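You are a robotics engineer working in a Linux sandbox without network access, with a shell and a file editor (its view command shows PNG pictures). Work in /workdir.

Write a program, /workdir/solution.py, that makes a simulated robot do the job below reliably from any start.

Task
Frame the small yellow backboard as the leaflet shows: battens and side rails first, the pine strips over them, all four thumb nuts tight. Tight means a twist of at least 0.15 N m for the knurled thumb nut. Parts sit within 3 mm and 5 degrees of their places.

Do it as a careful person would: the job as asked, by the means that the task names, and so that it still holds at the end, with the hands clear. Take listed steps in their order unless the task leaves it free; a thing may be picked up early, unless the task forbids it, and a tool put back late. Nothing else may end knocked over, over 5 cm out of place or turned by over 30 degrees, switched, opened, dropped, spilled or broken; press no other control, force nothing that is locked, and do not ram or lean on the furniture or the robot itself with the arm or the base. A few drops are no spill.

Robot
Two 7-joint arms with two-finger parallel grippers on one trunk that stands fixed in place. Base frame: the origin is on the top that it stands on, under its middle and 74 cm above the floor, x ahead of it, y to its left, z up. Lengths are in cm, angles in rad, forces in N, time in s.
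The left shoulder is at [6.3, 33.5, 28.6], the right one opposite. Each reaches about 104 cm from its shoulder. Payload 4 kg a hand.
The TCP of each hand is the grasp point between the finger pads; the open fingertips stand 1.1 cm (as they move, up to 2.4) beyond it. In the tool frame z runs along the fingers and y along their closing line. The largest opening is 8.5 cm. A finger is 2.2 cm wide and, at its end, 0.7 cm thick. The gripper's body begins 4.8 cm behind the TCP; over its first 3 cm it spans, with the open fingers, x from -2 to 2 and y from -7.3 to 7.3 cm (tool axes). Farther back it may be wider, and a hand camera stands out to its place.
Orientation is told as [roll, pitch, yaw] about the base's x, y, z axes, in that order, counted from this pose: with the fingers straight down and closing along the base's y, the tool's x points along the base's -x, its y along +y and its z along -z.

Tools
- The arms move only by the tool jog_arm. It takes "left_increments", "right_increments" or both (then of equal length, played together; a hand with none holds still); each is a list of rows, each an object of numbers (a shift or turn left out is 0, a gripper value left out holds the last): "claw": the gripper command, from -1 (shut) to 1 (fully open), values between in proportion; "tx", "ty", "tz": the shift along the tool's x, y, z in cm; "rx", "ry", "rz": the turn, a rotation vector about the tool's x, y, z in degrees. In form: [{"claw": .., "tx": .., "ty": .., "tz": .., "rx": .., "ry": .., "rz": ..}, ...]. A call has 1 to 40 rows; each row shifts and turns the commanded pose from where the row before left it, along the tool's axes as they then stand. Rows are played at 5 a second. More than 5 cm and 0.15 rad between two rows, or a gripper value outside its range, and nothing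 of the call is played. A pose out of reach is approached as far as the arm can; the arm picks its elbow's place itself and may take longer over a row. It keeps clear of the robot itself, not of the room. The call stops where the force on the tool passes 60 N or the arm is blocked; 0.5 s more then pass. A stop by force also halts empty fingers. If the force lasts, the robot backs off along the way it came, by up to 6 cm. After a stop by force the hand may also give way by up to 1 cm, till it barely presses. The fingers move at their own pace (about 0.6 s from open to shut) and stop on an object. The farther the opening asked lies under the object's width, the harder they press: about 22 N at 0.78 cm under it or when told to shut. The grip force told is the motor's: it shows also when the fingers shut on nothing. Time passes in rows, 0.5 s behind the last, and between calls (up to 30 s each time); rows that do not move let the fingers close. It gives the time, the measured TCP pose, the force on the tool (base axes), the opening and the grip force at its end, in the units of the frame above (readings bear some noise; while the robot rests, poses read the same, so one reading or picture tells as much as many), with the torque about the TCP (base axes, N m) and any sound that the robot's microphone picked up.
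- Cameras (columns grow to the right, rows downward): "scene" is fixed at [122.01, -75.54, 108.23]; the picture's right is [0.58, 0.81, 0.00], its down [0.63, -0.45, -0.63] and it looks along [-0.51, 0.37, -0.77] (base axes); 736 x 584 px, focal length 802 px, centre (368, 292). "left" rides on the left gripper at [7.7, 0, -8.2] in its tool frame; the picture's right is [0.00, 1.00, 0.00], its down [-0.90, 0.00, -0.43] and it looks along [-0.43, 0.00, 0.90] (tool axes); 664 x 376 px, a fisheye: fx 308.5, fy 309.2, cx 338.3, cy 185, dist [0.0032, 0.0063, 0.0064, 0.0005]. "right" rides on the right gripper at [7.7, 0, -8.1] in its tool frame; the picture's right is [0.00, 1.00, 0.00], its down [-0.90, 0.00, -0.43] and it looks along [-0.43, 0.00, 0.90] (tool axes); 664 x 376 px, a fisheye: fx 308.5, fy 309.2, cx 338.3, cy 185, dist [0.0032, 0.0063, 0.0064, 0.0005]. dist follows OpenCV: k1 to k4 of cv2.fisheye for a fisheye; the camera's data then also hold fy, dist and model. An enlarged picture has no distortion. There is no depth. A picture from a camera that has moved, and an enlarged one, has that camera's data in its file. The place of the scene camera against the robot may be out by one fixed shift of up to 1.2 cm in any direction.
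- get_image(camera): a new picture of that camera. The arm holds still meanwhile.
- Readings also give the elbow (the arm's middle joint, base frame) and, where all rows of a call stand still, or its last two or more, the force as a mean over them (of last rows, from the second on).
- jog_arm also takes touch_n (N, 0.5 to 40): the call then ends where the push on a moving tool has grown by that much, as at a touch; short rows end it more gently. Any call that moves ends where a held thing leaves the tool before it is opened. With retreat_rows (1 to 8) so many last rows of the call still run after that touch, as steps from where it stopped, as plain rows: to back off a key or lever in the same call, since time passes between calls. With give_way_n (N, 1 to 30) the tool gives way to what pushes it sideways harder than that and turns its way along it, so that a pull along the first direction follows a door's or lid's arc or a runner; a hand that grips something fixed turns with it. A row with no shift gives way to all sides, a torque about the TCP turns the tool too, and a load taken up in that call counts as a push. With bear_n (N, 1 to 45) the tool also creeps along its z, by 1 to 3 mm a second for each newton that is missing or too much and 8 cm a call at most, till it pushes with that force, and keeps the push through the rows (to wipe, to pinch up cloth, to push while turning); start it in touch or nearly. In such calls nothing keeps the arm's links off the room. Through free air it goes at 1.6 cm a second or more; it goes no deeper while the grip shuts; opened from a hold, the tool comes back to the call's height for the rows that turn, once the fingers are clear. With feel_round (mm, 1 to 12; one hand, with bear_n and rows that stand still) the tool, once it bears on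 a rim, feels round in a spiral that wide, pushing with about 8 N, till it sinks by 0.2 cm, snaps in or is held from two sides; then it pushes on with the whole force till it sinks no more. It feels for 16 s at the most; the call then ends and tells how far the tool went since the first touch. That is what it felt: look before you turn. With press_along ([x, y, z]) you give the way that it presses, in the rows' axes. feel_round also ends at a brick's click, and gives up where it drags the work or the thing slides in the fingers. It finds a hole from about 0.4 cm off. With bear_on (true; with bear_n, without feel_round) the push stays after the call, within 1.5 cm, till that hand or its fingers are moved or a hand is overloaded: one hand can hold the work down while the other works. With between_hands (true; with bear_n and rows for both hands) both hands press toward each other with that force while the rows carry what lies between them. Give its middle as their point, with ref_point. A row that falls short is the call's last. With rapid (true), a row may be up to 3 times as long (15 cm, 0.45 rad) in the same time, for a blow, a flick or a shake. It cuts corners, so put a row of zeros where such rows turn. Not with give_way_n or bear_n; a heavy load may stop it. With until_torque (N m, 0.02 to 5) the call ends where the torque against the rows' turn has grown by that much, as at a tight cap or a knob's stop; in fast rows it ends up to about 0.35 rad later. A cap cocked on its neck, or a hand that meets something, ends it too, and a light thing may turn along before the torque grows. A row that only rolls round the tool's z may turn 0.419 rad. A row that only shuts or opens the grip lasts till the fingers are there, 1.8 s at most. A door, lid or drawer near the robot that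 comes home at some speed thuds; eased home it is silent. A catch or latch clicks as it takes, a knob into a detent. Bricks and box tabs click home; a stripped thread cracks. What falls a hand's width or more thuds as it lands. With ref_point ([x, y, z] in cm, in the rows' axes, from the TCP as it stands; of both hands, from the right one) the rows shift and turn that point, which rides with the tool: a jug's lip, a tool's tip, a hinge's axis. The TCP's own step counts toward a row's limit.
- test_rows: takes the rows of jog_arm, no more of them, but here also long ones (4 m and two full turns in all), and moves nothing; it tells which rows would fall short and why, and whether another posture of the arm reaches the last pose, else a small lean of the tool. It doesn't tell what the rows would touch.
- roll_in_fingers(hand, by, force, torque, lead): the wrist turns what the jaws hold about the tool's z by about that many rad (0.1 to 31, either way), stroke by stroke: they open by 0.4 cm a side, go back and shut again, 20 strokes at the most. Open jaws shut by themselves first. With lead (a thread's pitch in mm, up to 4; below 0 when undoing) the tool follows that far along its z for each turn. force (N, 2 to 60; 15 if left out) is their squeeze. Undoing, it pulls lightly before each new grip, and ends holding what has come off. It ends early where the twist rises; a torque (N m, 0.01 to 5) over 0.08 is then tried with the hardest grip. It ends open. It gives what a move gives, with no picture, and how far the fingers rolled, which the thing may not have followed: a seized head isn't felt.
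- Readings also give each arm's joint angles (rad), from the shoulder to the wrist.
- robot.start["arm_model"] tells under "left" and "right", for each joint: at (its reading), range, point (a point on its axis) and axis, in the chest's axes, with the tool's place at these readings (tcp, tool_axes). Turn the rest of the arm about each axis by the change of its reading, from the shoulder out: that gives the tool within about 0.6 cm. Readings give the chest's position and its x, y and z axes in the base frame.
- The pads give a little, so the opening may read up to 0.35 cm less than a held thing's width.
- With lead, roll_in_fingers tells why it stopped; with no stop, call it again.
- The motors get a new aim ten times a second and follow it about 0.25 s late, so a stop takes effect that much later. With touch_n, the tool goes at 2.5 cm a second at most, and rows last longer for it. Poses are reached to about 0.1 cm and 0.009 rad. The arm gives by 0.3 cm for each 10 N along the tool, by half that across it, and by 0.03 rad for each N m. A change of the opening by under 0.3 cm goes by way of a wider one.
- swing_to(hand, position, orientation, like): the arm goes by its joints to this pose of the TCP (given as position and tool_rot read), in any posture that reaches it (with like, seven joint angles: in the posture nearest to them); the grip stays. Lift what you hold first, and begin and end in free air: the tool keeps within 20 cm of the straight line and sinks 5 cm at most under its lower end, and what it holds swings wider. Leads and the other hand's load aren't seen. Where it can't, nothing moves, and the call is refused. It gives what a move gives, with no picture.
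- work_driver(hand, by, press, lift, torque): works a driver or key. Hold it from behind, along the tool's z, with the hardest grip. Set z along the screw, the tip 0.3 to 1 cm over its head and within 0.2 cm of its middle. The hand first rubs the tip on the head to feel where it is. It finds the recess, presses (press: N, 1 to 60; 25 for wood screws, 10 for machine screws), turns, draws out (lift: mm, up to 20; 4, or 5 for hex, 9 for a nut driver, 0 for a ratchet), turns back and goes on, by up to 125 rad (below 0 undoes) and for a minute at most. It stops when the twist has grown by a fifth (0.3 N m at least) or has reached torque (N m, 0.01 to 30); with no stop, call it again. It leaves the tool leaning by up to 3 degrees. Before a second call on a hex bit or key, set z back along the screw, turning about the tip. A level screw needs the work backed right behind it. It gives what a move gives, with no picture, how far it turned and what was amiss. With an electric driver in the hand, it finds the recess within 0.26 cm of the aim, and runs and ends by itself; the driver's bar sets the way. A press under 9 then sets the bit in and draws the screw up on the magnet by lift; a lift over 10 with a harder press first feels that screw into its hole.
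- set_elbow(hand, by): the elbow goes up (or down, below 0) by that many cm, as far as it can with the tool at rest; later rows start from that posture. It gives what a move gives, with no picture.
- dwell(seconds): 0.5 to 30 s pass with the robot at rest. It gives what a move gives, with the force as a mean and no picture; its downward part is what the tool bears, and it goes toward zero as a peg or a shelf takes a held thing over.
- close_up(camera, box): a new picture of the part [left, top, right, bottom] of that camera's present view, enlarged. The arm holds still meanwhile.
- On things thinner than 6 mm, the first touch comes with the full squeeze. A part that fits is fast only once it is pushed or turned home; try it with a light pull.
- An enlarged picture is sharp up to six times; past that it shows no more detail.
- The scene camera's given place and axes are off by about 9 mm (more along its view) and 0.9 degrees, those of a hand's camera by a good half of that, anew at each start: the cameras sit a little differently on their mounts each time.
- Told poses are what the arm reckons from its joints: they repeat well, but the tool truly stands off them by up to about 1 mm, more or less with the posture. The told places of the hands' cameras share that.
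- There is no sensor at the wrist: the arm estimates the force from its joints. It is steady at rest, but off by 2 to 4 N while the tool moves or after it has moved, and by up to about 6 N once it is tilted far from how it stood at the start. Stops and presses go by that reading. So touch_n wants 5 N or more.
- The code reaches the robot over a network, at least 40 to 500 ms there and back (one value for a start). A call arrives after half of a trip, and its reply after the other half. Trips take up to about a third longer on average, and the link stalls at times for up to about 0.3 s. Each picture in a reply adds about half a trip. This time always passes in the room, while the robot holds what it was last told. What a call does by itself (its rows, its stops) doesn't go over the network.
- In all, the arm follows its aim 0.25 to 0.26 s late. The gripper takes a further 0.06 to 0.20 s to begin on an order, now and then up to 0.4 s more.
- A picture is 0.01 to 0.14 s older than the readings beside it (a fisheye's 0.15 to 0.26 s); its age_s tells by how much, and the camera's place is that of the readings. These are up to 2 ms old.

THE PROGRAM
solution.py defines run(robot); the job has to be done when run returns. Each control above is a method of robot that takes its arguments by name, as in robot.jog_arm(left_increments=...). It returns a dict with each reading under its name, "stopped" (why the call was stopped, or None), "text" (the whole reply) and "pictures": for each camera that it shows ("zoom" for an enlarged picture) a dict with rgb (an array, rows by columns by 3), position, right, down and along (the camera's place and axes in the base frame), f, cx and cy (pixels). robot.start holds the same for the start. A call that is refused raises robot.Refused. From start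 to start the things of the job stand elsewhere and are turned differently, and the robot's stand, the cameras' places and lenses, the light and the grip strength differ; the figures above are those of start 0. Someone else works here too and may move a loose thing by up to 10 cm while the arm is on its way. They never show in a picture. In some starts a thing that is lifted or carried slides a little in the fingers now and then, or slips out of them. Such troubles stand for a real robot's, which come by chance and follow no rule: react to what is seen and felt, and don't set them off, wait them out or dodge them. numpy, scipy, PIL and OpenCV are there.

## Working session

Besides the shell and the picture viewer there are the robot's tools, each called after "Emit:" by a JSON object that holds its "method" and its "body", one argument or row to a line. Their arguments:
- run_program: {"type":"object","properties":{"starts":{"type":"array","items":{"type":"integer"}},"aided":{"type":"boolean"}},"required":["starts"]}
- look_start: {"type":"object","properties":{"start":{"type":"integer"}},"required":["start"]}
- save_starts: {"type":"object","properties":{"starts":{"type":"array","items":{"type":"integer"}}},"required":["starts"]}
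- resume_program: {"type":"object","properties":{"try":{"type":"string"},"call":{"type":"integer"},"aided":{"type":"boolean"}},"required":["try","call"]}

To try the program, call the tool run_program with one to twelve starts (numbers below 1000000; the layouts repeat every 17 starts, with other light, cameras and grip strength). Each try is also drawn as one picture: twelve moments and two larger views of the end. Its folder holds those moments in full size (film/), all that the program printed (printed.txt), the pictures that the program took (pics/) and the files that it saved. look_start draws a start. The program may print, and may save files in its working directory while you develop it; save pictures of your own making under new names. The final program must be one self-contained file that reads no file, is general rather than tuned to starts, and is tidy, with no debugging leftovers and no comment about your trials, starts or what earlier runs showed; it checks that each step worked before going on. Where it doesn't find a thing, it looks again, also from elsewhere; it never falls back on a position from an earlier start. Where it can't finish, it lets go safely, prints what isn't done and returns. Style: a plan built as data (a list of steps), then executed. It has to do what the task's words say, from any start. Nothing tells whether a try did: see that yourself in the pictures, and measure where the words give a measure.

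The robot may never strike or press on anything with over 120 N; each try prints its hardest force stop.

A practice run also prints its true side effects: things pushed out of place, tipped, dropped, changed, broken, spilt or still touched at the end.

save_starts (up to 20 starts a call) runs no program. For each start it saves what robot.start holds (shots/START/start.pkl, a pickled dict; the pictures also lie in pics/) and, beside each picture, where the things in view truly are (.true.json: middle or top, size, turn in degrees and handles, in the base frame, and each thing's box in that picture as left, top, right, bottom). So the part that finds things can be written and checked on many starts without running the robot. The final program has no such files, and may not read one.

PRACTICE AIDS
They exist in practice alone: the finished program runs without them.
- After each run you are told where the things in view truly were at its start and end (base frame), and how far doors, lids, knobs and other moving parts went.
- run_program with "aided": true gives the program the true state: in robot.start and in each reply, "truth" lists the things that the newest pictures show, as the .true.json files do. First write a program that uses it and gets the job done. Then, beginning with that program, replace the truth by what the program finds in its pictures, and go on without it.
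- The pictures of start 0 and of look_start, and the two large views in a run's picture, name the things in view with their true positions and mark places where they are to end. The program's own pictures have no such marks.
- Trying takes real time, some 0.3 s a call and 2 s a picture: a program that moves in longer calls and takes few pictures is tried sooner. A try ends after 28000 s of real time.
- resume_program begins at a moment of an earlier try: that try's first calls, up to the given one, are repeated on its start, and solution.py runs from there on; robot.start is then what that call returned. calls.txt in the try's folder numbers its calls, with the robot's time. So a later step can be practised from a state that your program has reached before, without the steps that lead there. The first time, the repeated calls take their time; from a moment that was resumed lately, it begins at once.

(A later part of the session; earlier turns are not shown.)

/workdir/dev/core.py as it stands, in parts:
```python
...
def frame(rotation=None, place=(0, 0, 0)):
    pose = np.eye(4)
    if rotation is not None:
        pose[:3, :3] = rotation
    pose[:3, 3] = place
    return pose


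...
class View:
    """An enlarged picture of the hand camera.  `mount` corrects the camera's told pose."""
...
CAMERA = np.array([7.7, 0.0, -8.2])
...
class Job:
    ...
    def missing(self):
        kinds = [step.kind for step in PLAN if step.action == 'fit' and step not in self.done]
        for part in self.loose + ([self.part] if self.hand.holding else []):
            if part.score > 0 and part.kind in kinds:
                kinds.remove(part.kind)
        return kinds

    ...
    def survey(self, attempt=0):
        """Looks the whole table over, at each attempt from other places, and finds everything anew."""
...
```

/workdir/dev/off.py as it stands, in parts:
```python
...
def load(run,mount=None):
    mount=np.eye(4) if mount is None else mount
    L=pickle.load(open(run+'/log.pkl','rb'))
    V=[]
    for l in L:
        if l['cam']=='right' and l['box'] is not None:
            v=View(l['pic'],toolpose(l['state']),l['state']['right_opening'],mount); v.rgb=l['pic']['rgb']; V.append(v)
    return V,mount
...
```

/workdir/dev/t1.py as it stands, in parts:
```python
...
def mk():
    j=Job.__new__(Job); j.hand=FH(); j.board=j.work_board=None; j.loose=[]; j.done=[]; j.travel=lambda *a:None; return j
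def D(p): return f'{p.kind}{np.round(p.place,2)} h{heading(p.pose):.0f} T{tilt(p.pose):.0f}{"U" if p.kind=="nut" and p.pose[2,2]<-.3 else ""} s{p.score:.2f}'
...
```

Emit:
{"method": "run_program", "body": {
  "starts": [273,274,275,277,278,279,281,283,284,286,287,288],
  "aided": true
}}

```text
start 273: the program did not end by itself; ended at 35 s after 24 calls; force stops 0; side effects: none; picture: runs/022_start273/film.png
truly, at the start (base frame, cm): small yellow backboard middle [52.0, -12.5, 3.4], turned 0.0 degrees; yellow frame batten middle [33.0, -17.0, 1.8], turned 90.0 degrees; yellow frame batten middle [71.0, -17.0, 1.8], turned 90.0 degrees; brown side rail middle [27.3, -22.1, 1.8], turned -79.0 degrees; brown side rail middle [76.5, -17.0, 1.8], turned 90.0 degrees; short pine cover strip middle [22.0, -17.0, 1.5], turned 90.0 degrees; short pine cover strip middle [82.0, -17.0, 1.5], turned 90.0 degrees; long pine cover strip middle [16.5, -17.0, 1.5], turned 90.0 degrees; long pine cover strip middle [87.5, -17.0, 1.5], turned 90.0 degrees; knurled thumb nut middle [43.4, -25.6, 1.5], turned 73.0 degrees; knurled thumb nut middle [46.8, -31.9, 1.5], turned -175.0 degrees; knurled thumb nut middle [57.6, -35.3, 0.6], turned 59.0 degrees; knurled thumb nut middle [57.8, -28.1, 1.5], turned 79.0 degrees; picture frame leaflet middle [57.0, 12.2, 13.3], turned 3.0 degrees; frame work board middle [52.0, -17.0, 0.5], turned 0.0 degrees
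truly, at the end (base frame, cm): small yellow backboard middle [52.0, -12.5, 3.4], turned 0.0 degrees; yellow frame batten middle [33.0, -17.0, 1.8], turned 90.0 degrees; yellow frame batten middle [71.0, -17.0, 1.8], turned 90.0 degrees; brown side rail middle [27.3, -22.1, 1.8], turned -79.0 degrees; brown side rail middle [76.5, -17.0, 1.8], turned 90.0 degrees; short pine cover strip middle [22.0, -17.0, 1.5], turned 90.0 degrees; short pine cover strip middle [82.0, -17.0, 1.5], turned 90.0 degrees; long pine cover strip middle [16.5, -17.0, 1.5], turned 90.0 degrees; long pine cover strip middle [87.5, -17.0, 1.5], turned 90.0 degrees; knurled thumb nut middle [43.4, -25.6, 1.5], turned 73.0 degrees; knurled thumb nut middle [46.8, -31.9, 1.5], turned -175.0 degrees; knurled thumb nut middle [57.6, -35.3, 0.6], turned 59.0 degrees; knurled thumb nut middle [57.8, -28.1, 1.5], turned 79.0 degrees; frame work board middle [52.0, -17.0, 0.5], turned 0.0 degrees

start 274: the program ran to its end; ended at 690 s after 372 calls; force stops 0; side effects: none; picture: runs/022_start274/film.png
truly, at the start (base frame, cm): small yellow backboard middle [52.0, -12.5, 3.4], turned 0.0 degrees; yellow frame batten middle [33.0, -17.0, 1.8], turned 90.0 degrees; yellow frame batten middle [71.0, -17.0, 1.8], turned 90.0 degrees; brown side rail middle [27.5, -17.0, 1.8], turned 90.0 degrees; brown side rail middle [76.2, -18.5, 1.8], turned 95.0 degrees; short pine cover strip middle [22.0, -17.0, 1.5], turned 90.0 degrees; short pine cover strip middle [82.0, -17.0, 1.5], turned 90.0 degrees; long pine cover strip middle [10.4, -15.2, 1.2], turned -89.0 degrees; long pine cover strip middle [92.4, -14.3, 1.4], turned -74.0 degrees; knurled thumb nut middle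 [39.1, -35.7, 0.6], turned 124.0 degrees; knurled thumb nut middle [32.4, -35.2, 0.6], turned -121.0 degrees; knurled thumb nut middle [67.3, -35.7, 0.6], turned 120.0 degrees; knurled thumb nut middle [61.3, -30.5, 1.5], turned 83.0 degrees; picture frame leaflet middle [58.5, 14.6, 13.3], turned 5.0 degrees; frame work board middle [52.0, -17.0, 0.5], turned 0.0 degrees
truly, at the end (base frame, cm): small yellow backboard middle [52.2, -11.6, 3.4], turned -3.0 degrees; yellow frame batten middle [51.8, -20.3, 2.7], turned -3.0 degrees; yellow frame batten middle [52.7, -2.8, 2.7], turned 177.0 degrees; brown side rail middle [39.4, -10.9, 2.7], turned -93.0 degrees; brown side rail middle [65.0, -12.2, 2.7], turned 87.0 degrees; short pine cover strip middle [39.4, -10.9, 4.2], turned 87.0 degrees; short pine cover strip middle [65.0, -12.2, 4.2], turned 87.0 degrees; long pine cover strip middle [52.7, -2.8, 4.2], turned 177.0 degrees; long pine cover strip middle [51.8, -20.3, 4.2], turned -3.0 degrees; knurled thumb nut middle [39.9, -2.1, 6.0], turned 51.0 degrees; knurled thumb nut middle [39.0, -19.7, 5.9], turned 139.0 degrees; knurled thumb nut middle [64.5, -21.0, 5.9], turned 7.0 degrees; knurled thumb nut middle [65.5, -3.4, 6.0], turned -69.0 degrees; frame work board middle [52.0, -17.0, 0.5], turned 0.0 degrees
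done 12

start 275: the program ran to its end; ended at 753 s after 394 calls; force stops 0; side effects: none; picture: runs/022_start275/film.png
truly, at the start (base frame, cm): small yellow backboard middle [52.0, -12.5, 3.4], turned 0.0 degrees; yellow frame batten middle [33.0, -17.0, 1.8], turned 90.0 degrees; yellow frame batten middle [71.0, -17.0, 1.8], turned 90.0 degrees; brown side rail middle [27.5, -17.0, 1.8], turned 90.0 degrees; brown side rail middle [76.5, -17.0, 1.8], turned 90.0 degrees; short pine cover strip middle [22.0, -17.0, 1.5], turned 90.0 degrees; short pine cover strip middle [82.0, -17.0, 1.5], turned 90.0 degrees; long pine cover strip middle [15.1, -13.0, 1.5], turned 92.0 degrees; long pine cover strip middle [88.5, -13.1, 1.5], turned -79.0 degrees; knurled thumb nut middle [41.6, -33.7, 1.1], turned -163.0 degrees; knurled thumb nut middle [43.8, -27.9, 1.5], turned 119.0 degrees; knurled thumb nut middle [71.1, -36.1, 0.6], turned -172.0 degrees; knurled thumb nut middle [61.8, -34.3, 1.2], turned 0.0 degrees; picture frame leaflet middle [44.5, 16.3, 13.3], turned -1.0 degrees; frame work board middle [52.0, -17.0, 0.5], turned 0.0 degrees
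truly, at the end (base frame, cm): small yellow backboard middle [52.0, -12.6, 3.4], turned -1.0 degrees; yellow frame batten middle [52.0, -21.4, 2.7], turned -1.0 degrees; yellow frame batten middle [52.2, -3.8, 2.7], turned 179.0 degrees; brown side rail middle [39.3, -12.4, 2.7], turned -91.0 degrees; brown side rail middle [64.8, -12.6, 2.7], turned 90.0 degrees; short pine cover strip middle [39.3, -12.5, 4.2], turned 89.0 degrees; short pine cover strip middle [64.8, -12.7, 4.2], turned 90.0 degrees; long pine cover strip middle [52.2, -3.8, 4.2], turned -1.0 degrees; long pine cover strip middle [52.0, -21.4, 4.2], turned 179.0 degrees; knurled thumb nut middle [39.1, -21.2, 5.9], turned -60.0 degrees; knurled thumb nut middle [39.3, -3.6, 5.9], turned -40.0 degrees; knurled thumb nut middle [64.9, -3.9, 6.0], turned 52.0 degrees; knurled thumb nut middle [64.7, -21.5, 6.0], turned 13.0 degrees; frame work board middle [52.0, -17.0, 0.5], turned 0.0 degrees; picture frame leaflet middle [44.5, 16.3, 13.3], turned -1.0 degrees
done 12

start 277: the program ran to its end; ended at 632 s after 420 calls; force stops 0; side effects: none; picture: runs/022_start277/film.png
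truly, at the start (base frame, cm): small yellow backboard middle [52.0, -12.5, 3.4], turned 0.0 degrees; yellow frame batten middle [33.0, -17.0, 1.8], turned 90.0 degrees; yellow frame batten middle [71.0, -17.0, 1.8], turned 90.0 degrees; brown side rail middle [27.5, -17.0, 1.8], turned 90.0 degrees; brown side rail middle [76.5, -17.0, 1.8], turned 90.0 degrees; short pine cover strip middle [22.0, -17.0, 1.5], turned 90.0 degrees; short pine cover strip middle [83.5, -9.9, 1.5], turned 71.0 degrees; long pine cover strip middle [10.7, -14.9, 1.2], turned -84.0 degrees; long pine cover strip middle [90.8, -11.9, 1.5], turned -91.0 degrees; knurled thumb nut middle [52.9, -36.0, 0.6], turned -16.0 degrees; knurled thumb nut middle [28.7, -31.9, 1.5], turned -52.0 degrees; knurled thumb nut middle [55.5, -28.2, 1.5], turned 0.0 degrees; knurled thumb nut middle [62.3, -31.9, 1.5], turned -62.0 degrees; picture frame leaflet middle [55.0, 13.8, 13.3], turned -3.0 degrees; frame work board middle [52.0, -17.0, 0.5], turned 0.0 degrees
truly, at the end (base frame, cm): small yellow backboard middle [52.1, -12.7, 3.4], turned 0.0 degrees; yellow frame batten middle [52.1, -21.5, 2.7], turned 0.0 degrees; yellow frame batten middle [52.1, -3.9, 2.7], turned 180.0 degrees; brown side rail middle [39.3, -12.7, 2.7], turned -90.0 degrees; brown side rail middle [64.9, -12.7, 2.7], turned 90.0 degrees; short pine cover strip middle [39.2, -12.7, 4.2], turned 90.0 degrees; short pine cover strip middle [64.9, -12.7, 4.2], turned 90.0 degrees; long pine cover strip middle [52.1, -3.9, 4.2], turned 180.0 degrees; long pine cover strip middle [52.0, -21.5, 4.2], turned 180.0 degrees; knurled thumb nut middle [39.2, -21.5, 6.0], turned -148.0 degrees; knurled thumb nut middle [64.8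, -21.5, 5.9], turned 155.0 degrees; knurled thumb nut middle [39.3, -3.9, 5.9], turned -153.0 degrees; knurled thumb nut middle [64.9, -3.9, 5.9], turned 156.0 degrees; frame work board middle [52.0, -17.0, 0.5], turned 0.0 degrees; picture frame leaflet middle [55.0, 13.8, 13.3], turned -3.0 degrees
done 12

start 278: the program ran to its end; ended at 848 s after 454 calls; force stops 0; side effects: none; picture: runs/022_start278/film.png
truly, at the start (base frame, cm): small yellow backboard middle [52.0, -12.5, 3.4], turned 0.0 degrees; yellow frame batten middle [33.0, -17.0, 1.8], turned 90.0 degrees; yellow frame batten middle [71.0, -17.0, 1.8], turned 90.0 degrees; brown side rail middle [27.5, -17.0, 1.8], turned 90.0 degrees; brown side rail middle [76.6, -24.6, 1.8], turned -98.0 degrees; short pine cover strip middle [22.8, -20.1, 1.5], turned 96.0 degrees; short pine cover strip middle [82.0, -17.0, 1.5], turned 90.0 degrees; long pine cover strip middle [14.0, -9.1, 1.5], turned -102.0 degrees; long pine cover strip middle [98.5, -14.4, 0.6], turned 100.0 degrees; knurled thumb nut middle [43.6, -30.8, 1.5], turned 104.0 degrees; knurled thumb nut middle [36.7, -35.7, 0.6], turned 128.0 degrees; knurled thumb nut middle [69.1, -36.0, 0.6], turned 5.0 degrees; knurled thumb nut middle [54.8, -32.1, 1.5], turned 161.0 degrees; picture frame leaflet middle [58.9, 14.4, 13.3], turned -6.0 degrees; frame work board middle [52.0, -17.0, 0.5], turned 0.0 degrees
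truly, at the end (base frame, cm): small yellow backboard middle [50.8, -13.2, 3.4], turned 0.0 degrees; yellow frame batten middle [50.8, -22.0, 2.7], turned 0.0 degrees; yellow frame batten middle [50.9, -4.4, 2.7], turned 180.0 degrees; brown side rail middle [38.0, -13.2, 2.7], turned -90.0 degrees; brown side rail middle [63.6, -13.2, 2.7], turned -90.0 degrees; short pine cover strip middle [38.0, -13.2, 4.2], turned 90.0 degrees; short pine cover strip middle [63.6, -13.3, 4.2], turned 90.0 degrees; long pine cover strip middle [50.9, -4.5, 4.2], turned 180.0 degrees; long pine cover strip middle [50.8, -22.0, 4.2], turned 0.0 degrees; knurled thumb nut middle [38.0, -4.4, 5.9], turned -39.0 degrees; knurled thumb nut middle [37.9, -22.0, 5.9], turned 30.0 degrees; knurled thumb nut middle [63.5, -22.1, 5.9], turned -158.0 degrees; knurled thumb nut middle [63.6, -4.5, 6.0], turned 9.0 degrees; frame work board middle [52.0, -17.0, 0.5], turned 0.0 degrees
fit nut: the nut has shifted in the fingers
done 12

start 279: the program ran to its end; ended at 937 s after 491 calls; force stops 0; side effects: none; picture: runs/022_start279/film.png
truly, at the start (base frame, cm): small yellow backboard middle [52.0, -12.5, 3.4], turned 0.0 degrees; yellow frame batten middle [33.0, -17.0, 1.8], turned 90.0 degrees; yellow frame batten middle [71.0, -17.0, 1.8], turned 90.0 degrees; brown side rail middle [27.5, -17.0, 1.8], turned 90.0 degrees; brown side rail middle [76.5, -17.0, 1.8], turned 90.0 degrees; short pine cover strip middle [22.0, -17.0, 1.5], turned 90.0 degrees; short pine cover strip middle [83.3, -22.7, 1.5], turned 89.0 degrees; long pine cover strip middle [8.8, -13.1, 0.6], turned 85.0 degrees; long pine cover strip middle [92.5, -13.8, 1.4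], turned 76.0 degrees; knurled thumb nut middle [46.6, -33.7, 1.1], turned -173.0 degrees; knurled thumb nut middle [41.8, -34.2, 1.2], turned -175.0 degrees; knurled thumb nut middle [67.6, -35.5, 0.6], turned -90.0 degrees; knurled thumb nut middle [62.5, -32.0, 1.5], turned -55.0 degrees; picture frame leaflet middle [57.4, 15.7, 13.3], turned -11.0 degrees; frame work board middle [52.0, -17.0, 0.5], turned 0.0 degrees
truly, at the end (base frame, cm): small yellow backboard middle [52.0, -12.5, 3.4], turned 0.0 degrees; yellow frame batten middle [52.0, -21.4, 2.7], turned 0.0 degrees; yellow frame batten middle [52.0, -3.7, 2.7], turned 180.0 degrees; brown side rail middle [39.2, -12.5, 2.7], turned -90.0 degrees; brown side rail middle [64.8, -12.5, 2.7], turned 90.0 degrees; short pine cover strip middle [39.1, -12.5, 4.2], turned 90.0 degrees; short pine cover strip middle [64.8, -12.6, 4.2], turned 90.0 degrees; long pine cover strip middle [52.0, -3.8, 4.2], turned 0.0 degrees; long pine cover strip middle [52.0, -21.4, 4.2], turned 0.0 degrees; knurled thumb nut middle [39.2, -21.3, 5.9], turned -48.0 degrees; knurled thumb nut middle [64.8, -21.3, 5.9], turned 157.0 degrees; knurled thumb nut middle [64.8, -3.7, 5.9], turned -158.0 degrees; knurled thumb nut middle [39.2, -3.7, 6.0], turned -173.0 degrees; frame work board middle [52.0, -17.0, 0.5], turned 0.0 degrees
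fit batten: the part slipped out of the fingers
fit nut: the part slipped out of the fingers
fit nut: the arm fell short
done 12

start 281: the program ran to its end; ended at 778 s after 445 calls; force stops 0; side effects: none; picture: runs/022_start281/film.png
truly, at the start (base frame, cm): small yellow backboard middle [52.0, -12.5, 3.4], turned 0.0 degrees; yellow frame batten middle [33.0, -17.0, 1.8], turned 90.0 degrees; yellow frame batten middle [71.0, -17.0, 1.8], turned 90.0 degrees; brown side rail middle [27.5, -17.0, 1.8], turned 90.0 degrees; brown side rail middle [76.8, -23.1, 1.8], turned -100.0 degrees; short pine cover strip middle [22.0, -17.0, 1.5], turned 90.0 degrees; short pine cover strip middle [82.0, -17.0, 1.5], turned 90.0 degrees; long pine cover strip middle [11.3, -14.9, 1.3], turned -100.0 degrees; long pine cover strip middle [93.0, -25.2, 1.4], turned 51.0 degrees; knurled thumb nut middle [46.7, -34.2, 1.2], turned -176.0 degrees; knurled thumb nut middle [27.7, -29.0, 1.5], turned -117.0 degrees; knurled thumb nut middle [70.9, -36.2, 0.6], turned 175.0 degrees; knurled thumb nut middle [62.9, -33.7, 1.1], turned 101.0 degrees; picture frame leaflet middle [44.9, 13.1, 13.3], turned 1.0 degrees; frame work board middle [52.0, -17.0, 0.5], turned 0.0 degrees
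truly, at the end (base frame, cm): small yellow backboard middle [52.2, -12.5, 3.4], turned 1.0 degrees; yellow frame batten middle [52.3, -21.4, 2.7], turned 1.0 degrees; yellow frame batten middle [52.2, -3.8, 2.7], turned -180.0 degrees; brown side rail middle [39.5, -12.6, 2.7], turned -89.0 degrees; brown side rail middle [65.0, -12.5, 2.7], turned -89.0 degrees; short pine cover strip middle [39.4, -12.7, 4.2], turned 90.0 degrees; short pine cover strip middle [65.1, -12.5, 4.2], turned 91.0 degrees; long pine cover strip middle [52.2, -3.8, 4.2], turned -180.0 degrees; long pine cover strip middle [52.4, -21.4, 4.2], turned 0.0 degrees; knurled thumb nut middle [65.1, -21.2, 5.9], turned -147.0 degrees; knurled thumb nut middle [39.4, -3.9, 6.0], turned 98.0 degrees; knurled thumb nut middle [65.0, -3.6, 5.9], turned -100.0 degrees; knurled thumb nut middle [39.5, -21.5, 5.9], turned -162.0 degrees; frame work board middle [52.0, -17.0, 0.5], turned 0.0 degrees; picture frame leaflet middle [44.9, 13.1, 13.3], turned 1.0 degrees
done 12

start 283: the program ran to its end; ended at 788 s after 457 calls; force stops 0; side effects: none; picture: runs/022_start283/film.png
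truly, at the start (base frame, cm): small yellow backboard middle [52.1, -14.8, 3.4], turned -179.0 degrees; yellow frame batten middle [33.0, -17.0, 1.8], turned 90.0 degrees; yellow frame batten middle [71.0, -17.0, 1.8], turned 90.0 degrees; brown side rail middle [27.5, -17.0, 1.8], turned 90.0 degrees; brown side rail middle [76.5, -17.0, 1.8], turned 90.0 degrees; short pine cover strip middle [22.0, -17.0, 1.5], turned 90.0 degrees; short pine cover strip middle [85.6, -21.6, 1.5], turned 93.0 degrees; long pine cover strip middle [16.5, -17.0, 1.5], turned 90.0 degrees; long pine cover strip middle [90.5, -16.1, 1.5], turned -89.0 degrees; knurled thumb nut middle [11.3, -18.0, 1.1], turned 180.0 degrees; knurled thumb nut middle [46.9, -35.8, 0.6], turned 70.0 degrees; knurled thumb nut middle [56.6, -36.2, 0.6], turned 90.0 degrees; knurled thumb nut middle [63.7, -31.4, 1.5], turned -3.0 degrees; picture frame leaflet middle [50.5, 16.3, 13.3], turned -2.0 degrees; frame work board middle [52.0, -17.0, 0.5], turned 0.0 degrees
truly, at the end (base frame, cm): small yellow backboard middle [52.1, -14.8, 3.4], turned -179.0 degrees; yellow frame batten middle [52.3, -23.6, 2.7], turned 1.0 degrees; yellow frame batten middle [52.0, -5.9, 2.7], turned -179.0 degrees; brown side rail middle [39.3, -14.9, 2.7], turned -89.0 degrees; brown side rail middle [64.9, -14.6, 2.7], turned 91.0 degrees; short pine cover strip middle [39.3, -15.0, 4.2], turned 91.0 degrees; short pine cover strip middle [64.9, -14.6, 4.2], turned -89.0 degrees; long pine cover strip middle [52.0, -6.0, 4.2], turned 1.0 degrees; long pine cover strip middle [52.2, -23.6, 4.2], turned -179.0 degrees; knurled thumb nut middle [65.0, -23.4, 5.9], turned 96.0 degrees; knurled thumb nut middle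 [39.2, -6.1, 5.9], turned -38.0 degrees; knurled thumb nut middle [39.4, -23.7, 5.9], turned -64.0 degrees; knurled thumb nut middle [64.8, -5.8, 5.9], turned -144.0 degrees; frame work board middle [52.0, -17.0, 0.5], turned 0.0 degrees; picture frame leaflet middle [50.5, 16.3, 13.3], turned -2.0 degrees
fit short strip: the short strip sits askew in the fingers
done 12

start 284: the program ran to its end; ended at 773 s after 492 calls; force stops 0; side effects: none; picture: runs/022_start284/film.png
truly, at the start (base frame, cm): small yellow backboard middle [55.7, -14.1, 3.4], turned -92.0 degrees; yellow frame batten middle [33.0, -17.0, 1.8], turned 90.0 degrees; yellow frame batten middle [71.0, -17.0, 1.8], turned 90.0 degrees; brown side rail middle [27.5, -17.0, 1.8], turned 90.0 degrees; brown side rail middle [76.5, -17.0, 1.8], turned 90.0 degrees; short pine cover strip middle [21.6, -7.0, 1.5], turned 93.0 degrees; short pine cover strip middle [82.0, -17.0, 1.5], turned 90.0 degrees; long pine cover strip middle [16.5, -17.0, 1.5], turned 90.0 degrees; long pine cover strip middle [90.4, -18.7, 1.5], turned 76.0 degrees; knurled thumb nut middle [12.1, -18.0, 1.5], turned 92.0 degrees; knurled thumb nut middle [39.8, -35.6, 0.6], turned 179.0 degrees; knurled thumb nut middle [66.2, -34.4, 0.6], turned 166.0 degrees; knurled thumb nut middle [61.9, -31.2, 1.5], turned -179.0 degrees; picture frame leaflet middle [54.5, 16.7, 13.3], turned 14.0 degrees; frame work board middle [52.0, -17.0, 0.5], turned 0.0 degrees
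truly, at the end (base frame, cm): small yellow backboard middle [55.6, -14.2, 3.4], turned -93.0 degrees; yellow frame batten middle [46.8, -13.7, 2.7], turned 86.0 degrees; yellow frame batten middle [64.4, -14.8, 2.7], turned 87.0 degrees; brown side rail middle [56.3, -1.4, 2.7], turned -3.0 degrees; brown side rail middle [54.8, -27.0, 2.7], turned 176.0 degrees; short pine cover strip middle [54.9, -27.0, 4.2], turned -4.0 degrees; short pine cover strip middle [56.4, -1.4, 4.2], turned 177.0 degrees; long pine cover strip middle [46.8, -13.7, 4.2], turned -94.0 degrees; long pine cover strip middle [64.3, -14.7, 4.2], turned -94.0 degrees; knurled thumb nut middle [63.6, -27.5, 6.0], turned -117.0 degrees; knurled thumb nut middle [46.0, -26.5, 6.0], turned 112.0 degrees; knurled thumb nut middle [47.6, -0.9, 6.0], turned 91.0 degrees; knurled thumb nut middle [65.1, -2.0, 6.0], turned -4.0 degrees; frame work board middle [52.0, -17.0, 0.5], turned 0.0 degrees
fit nut: the part slipped out of the fingers
done 12

start 286: the program ran to its end; ended at 653 s after 413 calls; force stops 0; side effects: none; picture: runs/022_start286/film.png
truly, at the start (base frame, cm): small yellow backboard middle [53.5, -13.1, 3.4], turned 0.0 degrees; yellow frame batten middle [34.5, -17.5, 1.8], turned 90.0 degrees; yellow frame batten middle [72.5, -17.7, 1.8], turned 90.0 degrees; brown side rail middle [29.0, -17.5, 1.8], turned 90.0 degrees; brown side rail middle [78.0, -17.7, 1.8], turned 90.0 degrees; short pine cover strip middle [23.5, -17.5, 1.5], turned 90.0 degrees; short pine cover strip middle [83.1, -23.6, 1.5], turned -88.0 degrees; long pine cover strip middle [18.0, -17.5, 1.5], turned 90.0 degrees; long pine cover strip middle [89.0,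 -17.7, 1.5], turned 90.0 degrees; knurled thumb nut middle [24.0, -31.1, 1.5], turned 167.0 degrees; knurled thumb nut middle [52.2, -31.5, 1.5], turned 23.0 degrees; knurled thumb nut middle [63.6, -34.5, 0.8], turned -64.0 degrees; knurled thumb nut middle [67.0, -28.8, 1.5], turned 109.0 degrees; picture frame leaflet middle [60.9, 14.6, 13.3], turned -7.0 degrees; frame work board middle [53.5, -17.6, 0.5], turned 0.0 degrees
truly, at the end (base frame, cm): small yellow backboard middle [53.7, -13.1, 3.4], turned -1.0 degrees; yellow frame batten middle [53.6, -21.9, 2.7], turned -1.0 degrees; yellow frame batten middle [53.9, -4.3, 2.7], turned 179.0 degrees; brown side rail middle [41.0, -13.0, 2.7], turned -91.0 degrees; brown side rail middle [66.5, -13.2, 2.7], turned 90.0 degrees; short pine cover strip middle [40.9, -13.0, 4.2], turned 89.0 degrees; short pine cover strip middle [66.5, -13.3, 4.2], turned -91.0 degrees; long pine cover strip middle [53.9, -4.3, 4.2], turned 0.0 degrees; long pine cover strip middle [53.6, -22.0, 4.2], turned -1.0 degrees; knurled thumb nut middle [40.8, -21.7, 6.0], turned 28.0 degrees; knurled thumb nut middle [41.0, -4.1, 5.9], turned -115.0 degrees; knurled thumb nut middle [66.4, -22.1, 5.9], turned -159.0 degrees; knurled thumb nut middle [66.6, -4.5, 5.9], turned -53.0 degrees; frame work board middle [53.5, -17.6, 0.5], turned 0.0 degrees
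fit short strip: the part slipped out of the fingers
done 12

start 287: the program ran to its end; ended at 720 s after 460 calls; force stops 0; side effects: none; picture: runs/022_start287/film.png
truly, at the start (base frame, cm): small yellow backboard middle [52.9, -12.5, 3.4], turned 2.0 degrees; yellow frame batten middle [34.0, -17.6, 1.8], turned 92.0 degrees; yellow frame batten middle [72.0, -16.5, 1.8], turned 92.0 degrees; brown side rail middle [28.5, -17.7, 1.8], turned 92.0 degrees; brown side rail middle [77.5, -16.3, 1.8], turned 92.0 degrees; short pine cover strip middle [23.0, -17.9, 1.5], turned 92.0 degrees; short pine cover strip middle [95.9, -13.1, 1.1], turned -70.0 degrees; long pine cover strip middle [17.1, -22.8, 1.5], turned 90.0 degrees; long pine cover strip middle [87.7, -10.2, 1.5], turned 97.0 degrees; knurled thumb nut middle [46.3, -26.2, 1.5], turned 1.0 degrees; knurled thumb nut middle [39.6, -34.4, 0.8], turned 74.0 degrees; knurled thumb nut middle [54.3, -28.3, 1.5], turned 176.0 degrees; knurled thumb nut middle [62.8, -31.6, 1.5], turned -82.0 degrees; picture frame leaflet middle [60.8, 12.7, 13.3], turned 0.0 degrees; frame work board middle [53.0, -17.0, 0.5], turned 2.0 degrees
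truly, at the end (base frame, cm): small yellow backboard middle [53.0, -12.5, 3.4], turned 1.0 degrees; yellow frame batten middle [53.2, -21.3, 2.7], turned 1.0 degrees; yellow frame batten middle [52.9, -3.6, 2.7], turned -179.0 degrees; brown side rail middle [40.2, -12.8, 2.7], turned -89.0 degrees; brown side rail middle [65.8, -12.2, 2.7], turned 92.0 degrees; short pine cover strip middle [40.2, -12.8, 4.2], turned 91.0 degrees; short pine cover strip middle [65.9, -12.3, 4.2], turned -89.0 degrees; long pine cover strip middle [52.9, -3.6, 4.2], turned -179.0 degrees; long pine cover strip middle [53.3, -21.3, 4.2], turned -179.0 degrees; knurled thumb nut middle [40.0, -4.0, 6.0], turned -58.0 degrees; knurled thumb nut middle [66.0, -21.0, 5.9], turned -24.0 degrees; knurled thumb nut middle [65.6, -3.4, 5.9], turned 35.0 degrees; knurled thumb nut middle [40.4, -21.6, 5.9], turned 116.0 degrees; frame work board middle [53.0, -17.0, 0.5], turned 2.0 degrees; picture frame leaflet middle [60.8, 12.7, 13.3], turned 0.0 degrees
fit short strip: the short strip sits askew in the fingers
done 12

start 288: the program ran to its end; ended at 573 s after 373 calls; force stops 0; side effects: none; picture: runs/022_start288/film.png
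truly, at the start (base frame, cm): small yellow backboard middle [52.0, -12.5, 3.4], turned 0.0 degrees; yellow frame batten middle [33.0, -17.0, 1.8], turned 90.0 degrees; yellow frame batten middle [71.0, -17.0, 1.8], turned 90.0 degrees; brown side rail middle [28.8, -9.5, 1.8], turned -91.0 degrees; brown side rail middle [76.5, -17.0, 1.8], turned 90.0 degrees; short pine cover strip middle [22.0, -17.0, 1.5], turned 90.0 degrees; short pine cover strip middle [82.0, -17.0, 1.5], turned 90.0 degrees; long pine cover strip middle [16.5, -17.0, 1.5], turned 90.0 degrees; long pine cover strip middle [94.1, -23.8, 1.2], turned 110.0 degrees; knurled thumb nut middle [38.0, -35.8, 0.6], turned 153.0 degrees; knurled thumb nut middle [48.5, -28.2, 1.5], turned 0.0 degrees; knurled thumb nut middle [71.2, -35.7, 0.6], turned 126.0 degrees; knurled thumb nut middle [57.4, -34.4, 0.6], turned -17.0 degrees; picture frame leaflet middle [58.7, 15.4, 13.3], turned -11.0 degrees; frame work board middle [52.0, -17.0, 0.5], turned 0.0 degrees
truly, at the end (base frame, cm): small yellow backboard middle [52.0, -12.5, 3.4], turned 0.0 degrees; yellow frame batten middle [52.0, -21.3, 2.7], turned 0.0 degrees; yellow frame batten middle [52.0, -3.7, 2.7], turned 180.0 degrees; brown side rail middle [39.2, -12.5, 2.7], turned 90.0 degrees; brown side rail middle [64.8, -12.5, 2.7], turned 90.0 degrees; short pine cover strip middle [39.1, -12.5, 4.2], turned 90.0 degrees; short pine cover strip middle [64.8, -12.5, 4.2], turned 90.0 degrees; long pine cover strip middle [52.0, -3.7, 4.2], turned 0.0 degrees; long pine cover strip middle [52.0, -21.4, 4.2], turned -180.0 degrees; knurled thumb nut middle [39.2, -21.3, 5.9], turned -76.0 degrees; knurled thumb nut middle [39.2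, -3.7, 5.9], turned -128.0 degrees; knurled thumb nut middle [64.8, -3.8, 5.9], turned 21.0 degrees; knurled thumb nut middle [64.8, -21.4, 5.9], turned -114.0 degrees; frame work board middle [52.0, -17.0, 0.5], turned 0.0 degrees
done 12
```

```bash
cd /workdir; ls -la runs/022_start273; cat runs/022_start273/printed.txt; tail -5 runs/022_start273/out.txt | cut -c1-200; tail -3 runs/022_start273/calls.txt | cut -c1-300; free -m; nproc; dmesg 2>/dev/null | tail -5; cat /sys/fs/cgroup/memory.events /sys/fs/cgroup/memory.peak /sys/fs/cgroup/memory.max 2>/dev/null; grep -h END runs/022_*/out.txt
```

```text
total 1456
drwxr-xr-x  4 agent agent    4096 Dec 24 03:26 .
drwxr-xr-x 95 agent agent    4096 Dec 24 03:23 ..
-rw-r--r--  1 agent agent     427 Jan  1  1970 calls.txt
drwxr-xr-x  2 agent agent    4096 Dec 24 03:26 film
-rw-r--r--  1 agent agent 1362851 Jan  1  1970 film.png
-rw-r--r--  1 agent agent    2395 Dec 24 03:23 out.txt
drwxr-xr-x  2 agent agent    4096 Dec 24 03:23 pics
-rw-r--r--  1 agent agent       0 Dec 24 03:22 printed.txt
-rw-r--r--  1 agent agent  100603 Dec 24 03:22 solution.py
   #20 jog_1  [80.94,-19.69,32.52] yaw190.2 l22.1 r0.3 d72 F[0.,2.,0.] Mz-0.25 o8.53 q[0.2,0.9,-0.1,0.4,0.,1.4,0.] t31/36 
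   #21 PIC 5
   #22 jog_10  [77.82,-27.26,29.25] yaw130.2 l24.7 r0.1 d71 F[0.,1.,0.] Mz0.00 o8.53 q[0.3,1.,0.3,0.5,0.2,1.5,-1.] t34/41 
   #23 jog_1  [77.81,-27.26,29.3] yaw130.2 l24.7 r-0.0 d71 F[0.,1.,0.] Mz-0.09 o8.53 q[0.3,0.9,0.3,0.5,0.2,1.5,-1.] t35/42 
   #24 PIC 6
22 34.0 s jog_arm
23 34.9 s jog_arm
24 35.0 s close_up
               total        used        free      shared  buff/cache   available
Mem:            3984         338        3497          13         376        3646
Swap:              0           0           0
2
END real 1310 cpu 48
END real 1347 cpu 54
END real 1024 cpu 46
END real 1576 cpu 61
END real 1374 cpu 58
END real 1240 cpu 55
END real 1221 cpu 53
END real 1259 cpu 42
END real 1060 cpu 53
END real 1147 cpu 50
END real 920 cpu 38
```

```bash
cd /workdir; ls runs/022_start273/pics; cat runs/022_start273/pics/$(ls runs/022_start273/pics | grep json | grep -v true | tail -1) | head -c 900; echo; cat dev/t1.py; cat runs/022_start273/out.txt | cut -c1-150
```

```text
000_left.json
000_left.png
000_right.json
000_right.png
000_scene.json
000_scene.png
007_zoom.json
007_zoom.png
011_zoom.json
011_zoom.png
015_zoom.json
015_zoom.png
018_zoom.json
018_zoom.png
022_zoom.json
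022_zoom.png
025_zoom.json
025_zoom.png
029_zoom.json
029_zoom.png
{"position": [80.15, -29.99, 39.89], "right": [-0.7635, -0.6458, 0.0007], "down": [-0.6458, 0.7634, 0.0135], "along": [-0.0092, 0.0099, -0.9999], "f": 546.4, "cx": 332.6, "cy": 462.7, "age_s": 0.227}
# offline surveys: t1.py run[:first pic] ...   (first survey calibrates; later ones use saved state)
from off import *
import glob,os,re
class FH:
    holding=False
    def __init__(s): s.mount=np.eye(4); s.q=[]
    def look(s,box): v=s.q.pop(0); v.mount=s.mount; return v
def mk():
    j=Job.__new__(Job); j.hand=FH(); j.board=j.work_board=None; j.loose=[]; j.done=[]; j.travel=lambda *a:None; return j
def D(p): return f'{p.kind}{np.round(p.place,2)} h{heading(p.pose):.0f} T{tilt(p.pose):.0f}{"U" if p.kind=="nut" and p.pose[2,2]<-.3 else ""} s{p.score:.2f}'
def cmp(j,T):
    known=j.loose+[Thing(st.kind,None,j.board.pose@slot(st)) for st in j.done]; out=[]
    for k,c,y,t in T:
        if k in KINDS and not any(p.kind==k and norm(p.place-c)<.45 and (k!='nut' or abs(np.degrees(np.arccos(np.clip(p.pose[2,2],-1,1)))-t)<15) for p in known): out.append(f' MISSED {k}{c} yaw{y} T{t}')
    for p in j.loose:
        if not any(p.kind==k and norm(p.place-c)<.45 for k,c,_,_ in T): out.append(' GHOST '+D(p))
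    return out
def tru(L):
    T=[]
    for l in L:
        t=l.get('truth') or []
        for x in (t['things'] if isinstance(t,dict) else t):
            if not any(k==NM[x['name']] and norm(c-x['centre'])<.3 for k,c,_,_ in T): T.append((NM[x['name']],np.array(x['centre']),x['yaw'],x['tilt']))
    return T
def surveys(run):
    pics=[];out=[];done=0
    for l in open(f'/workdir/runs/{run}/out.txt'):
        m=re.search(r'PIC (\d+)',l)
        if m: pics.append(int(m[1]))
        m=re.search(r'=== STEP (\d+)',l)
        if m: done=int(m[1])
        if l.startswith('SURVEY'): out.append((pics[-7],done))
    return out
def go(run,only=None):
    j=mk(); start=int(run.split('start')[1])
    if os.path.exists(f'/workdir/runs/{run}/views.pkl'): V=loadv(run); S=surveys(run)
    else:
        V=load('/workdir/runs/'+run)[0]; S=[(0,0)]
    for n,(i,done) in enumerate(S):
        if only is not None and n and i not in only: continue
        j.hand.q=[V[k] for k in range(i,min(len(V),i+7))]; core.SURVEY=SURVEY[:len(j.hand.q)]; t=time.time()
        if n:
            for st in PLAN[len(j.done):min(done,12)]: j.board.shape=j.board.shape.joined(SHAPES[st.kind],slot(st))
            j.done=PLAN[:done]
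        try: j.survey(n)
        except Setback as e: print(run,i,e); continue
        T=tru([list.__getitem__(V,k) for k in range(i,i+7)]) if type(V) is not list else []
        if not T and n==0: T=truth(start)
        print(run,i,f'done{done} {time.time()-t:.0f}s missing',j.missing(),'weak',[D(p) for p in j.loose if p.score<.72],*(cmp(j,T) if T else ['(no truth)']),flush=True)
    return j
if __name__=='__main__':
    for r in sys.argv[1:]: go(r)
   #1 jog_8  [26.56,-74.69,38.01] yaw0.0 l-0.0 r-0.1 d62 F[0.,-1.,0.] Mz0.05 o8.53 q[-1.2,0.4,-0.2,1.2,0.1,1.6,-2.1] t2/2 
   #2 jog_  [26.55,-74.71,38.05] yaw0.0 l-0.0 r0.0 d62 F[0.,1.,0.] Mz0.08 o8.53 q[-1.2,0.4,-0.2,1.2,0.1,1.6,-2.1] t4/4 
   #3 swin {'position': [52, -26, 30], 'orientation': [0, 0, 1.5707963267948966], 'like': [0.15, 0.45, 0, 1.4, 0, 1.3, -1.7]} [51.99,-25.98,30.04] yaw
left elbow [12.3,31.59,70.2][35.98,14.03,50.08]
=== STEP 0 fit batten attempt 0 after call 3
   #4 jog_2  [52.05,-20.3,29.76] yaw89.9 l-0.1 r-0.2 d57 F[0.,-2.,0.] Mz0.00 o8.53 q[0.2,0.4,-0.1,1.4,0.,1.4,-1.9] t10/9 
   #5 jog_1  [52.,-20.33,29.78] yaw89.9 l-0.3 r-0.2 d57 F[1.,0.,0.] Mz-0.01 o8.53 q[0.2,0.4,-0.1,1.4,0.,1.4,-1.9] t10/10 
   #6 PIC 0
   #7 jog_14  [32.13,-20.03,36.06] yaw180.0 l-9.0 r0.2 d51 F[1.,0.,-1.] Mz0.05 o8.53 q[0.1,0.1,-0.3,1.6,0.,1.6,-0.4] t14/14 
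   #8 jog_1  [32.1,-20.02,36.05] yaw180.0 l-9.1 r0.2 d51 F[2.,0.,0.] Mz0.07 o8.53 q[0.1,0.1,-0.3,1.6,0.,1.6,-0.4] t15/15 
   #9 PIC 1
   #10 jog_14  [27.49,-15.67,31.96] yaw270.0 l-0.1 r-10.9 d47 F[2.,-2.,1.] Mz0.09 o8.53 q[0.1,0.1,-0.5,1.8,-0.1,1.5,1.] t19/20 
   #11 jog_1  [27.49,-15.69,31.97] yaw269.9 l-0.1 r-10.9 d47 F[2.,-2.,1.] Mz0.07 o8.53 q[0.1,0.1,-0.5,1.8,-0.1,1.5,1.] t20/20 
   #12 PIC 2
   #13 jog_8  [52.02,-14.62,27.71] yaw270.1 l0.1 r-0.1 d58 F[-2.,0.,-1.] Mz0.16 o8.53 q[0.2,0.5,-0.4,1.3,0.2,1.3,1.] t22/25 
   #14 jog_1  [52.03,-14.62,27.83] yaw270.0 l0.1 r0.0 d58 F[-1.,0.,-1.] Mz0.16 o8.53 q[0.2,0.5,-0.4,1.3,0.2,1.3,1.] t23/26 
   #15 PIC 3
   #16 jog_14  [51.78,-20.99,33.57] yaw180.0 l10.0 r-0.2 d55 F[0.,1.,1.] Mz-0.10 o8.53 q[0.2,0.3,0.,1.5,0.1,1.2,-0.3] t26/31 
   #17 jog_1  [51.79,-20.97,33.58] yaw180.0 l10.0 r-0.1 d55 F[0.,0.,0.] Mz-0.12 o8.53 q[0.2,0.3,0.,1.5,0.1,1.2,-0.3] t27/32 
   #18 PIC 4
   #19 jog_9  [80.96,-19.69,32.49] yaw190.2 l22.1 r0.3 d72 F[0.,2.,2.] Mz-0.18 o8.53 q[0.2,0.9,-0.1,0.4,0.,1.4,0.] t30/36 
   #20 jog_1  [80.94,-19.69,32.52] yaw190.2 l22.1 r0.3 d72 F[0.,2.,0.] Mz-0.25 o8.53 q[0.2,0.9,-0.1,0.4,0.,1.4,0.] t31/36 
   #21 PIC 5
   #22 jog_10  [77.82,-27.26,29.25] yaw130.2 l24.7 r0.1 d71 F[0.,1.,0.] Mz0.00 o8.53 q[0.3,1.,0.3,0.5,0.2,1.5,-1.] t34/41 
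   #23 jog_1  [77.81,-27.26,29.3] yaw130.2 l24.7 r-0.0 d71 F[0.,1.,0.] Mz-0.09 o8.53 q[0.3,0.9,0.3,0.5,0.2,1.5,-1.] t35/42 
   #24 PIC 6
```

```bash
cd /workdir/dev; cat > t18.py <<'E'
from t1 import *
import resource,re
def rss(): return resource.getrusage(resource.RUSAGE_SELF).ru_maxrss//1024
def pics(run):
    out=[]
    for f in sorted(glob.glob(f'/workdir/runs/{run}/pics/*_zoom.json')):
        d=json.load(open(f)); d['rgb']=cv2.imread(f[:-4]+'png')[...,::-1].copy(); out.append(d)
    return out
def view_of(d,opening=8.5):
    R_=np.column_stack([d['right'],d['down'],d['along']]); C=np.column_stack([(0,1,0),(-.9,0,-.43),(-.43,0,.9)]); u,_,v=np.linalg.svd(R_@C.T); R_=u@v
    return View(d,frame(R_,np.array(d['position'])-R_@CAMERA),opening,np.eye(4))
if __name__=='__main__':
    print('import',rss()); j=mk(); j.hand.q=[view_of(d) for d in pics(sys.argv[1])[:7]]; print('views',rss())
    for n in ('find_backboard','find_work_board','find_parts'):
        def w(f=getattr(core,n),n=n):
            def g(*a): r=f(*a); print(n,rss()); return r
            return g
        setattr(core,n,w())
    t=time.time(); j.survey(0); print(time.time()-t,rss(),j.missing()); print('\n'.join(D(p) for p in j.loose))
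E
python3 t18.py 022_start273
```

```text
import 80
views 132
find_backboard 199
find_backboard 209
find_backboard 219
find_backboard 229
find_backboard 239
find_backboard 250
find_backboard 260
find_work_board 400
find_parts 431
76.24326586723328 431 []
short strip[ 22.04 -17.01   1.55] h90 T0 s0.94
long strip[ 16.53 -17.02   1.55] h90 T0 s0.90
side rail[ 27.33 -22.11   1.87] h101 T0 s0.84
long strip[ 87.49 -17.02   1.52] h90 T0 s0.74
short strip[ 81.99 -17.02   1.52] h90 T0 s0.76
batten[ 70.99 -17.01   1.85] h90 T0 s0.73
batten[ 33.02 -17.     1.84] h90 T0 s0.66
nut[ 57.8  -28.1    1.53] h1 T0 s0.95
nut[ 57.61 -35.32   0.63] h1 T0 s0.77
nut[ 46.81 -31.89   1.53] h2 T0 s0.82
nut[ 43.4  -25.6    1.53] h1 T0 s0.66
side rail[ 76.49 -17.04   1.87] h90 T0 s0.60
```

```bash
cd /workdir; python3 - <<'E'
import glob,re
for d in sorted(glob.glob('runs/022_*')+glob.glob('runs/020_*')+glob.glob('runs/019_*')):
    T=[(int(m[1]),int(m[2])) for m in re.finditer(r' t(\d+)/(\d+)',open(d+'/out.txt').read())]
    g=[(b[1]-a[1],b[0]-a[0],i) for i,(a,b) in enumerate(zip(T,T[1:])) if b[0]-a[0]<33 and i<20]
    print(d,max(g))
E
stat -c '%y %n' runs/022_start273/* runs/022_start273/pics/029* runs/022_start274/solution.py
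```

```text
runs/019_start238 (104, 29, 16)
runs/019_start239 (94, 20, 16)
runs/019_start240 (86, 20, 16)
runs/019_start241 (5, 4, 10)
runs/019_start242 (110, 24, 16)
runs/019_start243 (81, 19, 16)
runs/019_start244 (72, 23, 16)
runs/019_start245 (106, 29, 16)
runs/019_start246 (98, 21, 16)
runs/019_start248 (130, 31, 16)
runs/019_start251 (71, 21, 16)
runs/019_start253 (74, 19, 16)
runs/020_start258 (40, 16, 16)
runs/020_start262 (33, 14, 16)
runs/020_start264 (41, 19, 16)
runs/020_start266 (51, 25, 16)
runs/020_start267 (37, 14, 16)
runs/020_start268 (37, 14, 16)
runs/020_start269 (42, 17, 16)
runs/020_start271 (30, 14, 16)
runs/022_start273 (5, 4, 6)
runs/022_start274 (144, 32, 16)
runs/022_start275 (5, 4, 10)
runs/022_start277 (4, 4, 10)
runs/022_start278 (6, 4, 6)
runs/022_start279 (7, 4, 14)
runs/022_start281 (10, 13, 1)
runs/022_start283 (143, 26, 16)
runs/022_start284 (140, 25, 16)
runs/022_start286 (180, 32, 16)
runs/022_start287 (139, 24, 16)
runs/022_start288 (146, 26, 16)
1970-01-01 00:00:00.000000000 +0000 runs/022_start273/calls.txt
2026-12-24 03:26:29.912720726 +0000 runs/022_start273/film
1970-01-01 00:00:00.000000000 +0000 runs/022_start273/film.png
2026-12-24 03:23:42.480728245 +0000 runs/022_start273/out.txt
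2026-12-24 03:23:42.457970593 +0000 runs/022_start273/pics
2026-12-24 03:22:57.623519737 +0000 runs/022_start273/printed.txt
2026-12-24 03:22:57.085571533 +0000 runs/022_start273/solution.py
1970-01-01 00:00:00.000000000 +0000 runs/022_start273/pics/029_zoom.json
1970-01-01 00:00:00.000000000 +0000 runs/022_start273/pics/029_zoom.png
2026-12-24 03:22:57.379821722 +0000 runs/022_start274/solution.py
```

```bash
cd /workdir/dev; python3 - <<'E'
import cv2,numpy as np,glob
f=sorted(glob.glob('/workdir/runs/022_start273/pics/*_zoom.png'))
ims=[cv2.resize(cv2.imread(x),(440,440),interpolation=cv2.INTER_AREA) for x in f]; ims.append(ims[0]*0)
cv2.imwrite('/workdir/runs/tmp/v.png',np.vstack([np.hstack(ims[:4]),np.hstack(ims[4:])]))
E
```

```text
(no output)
```

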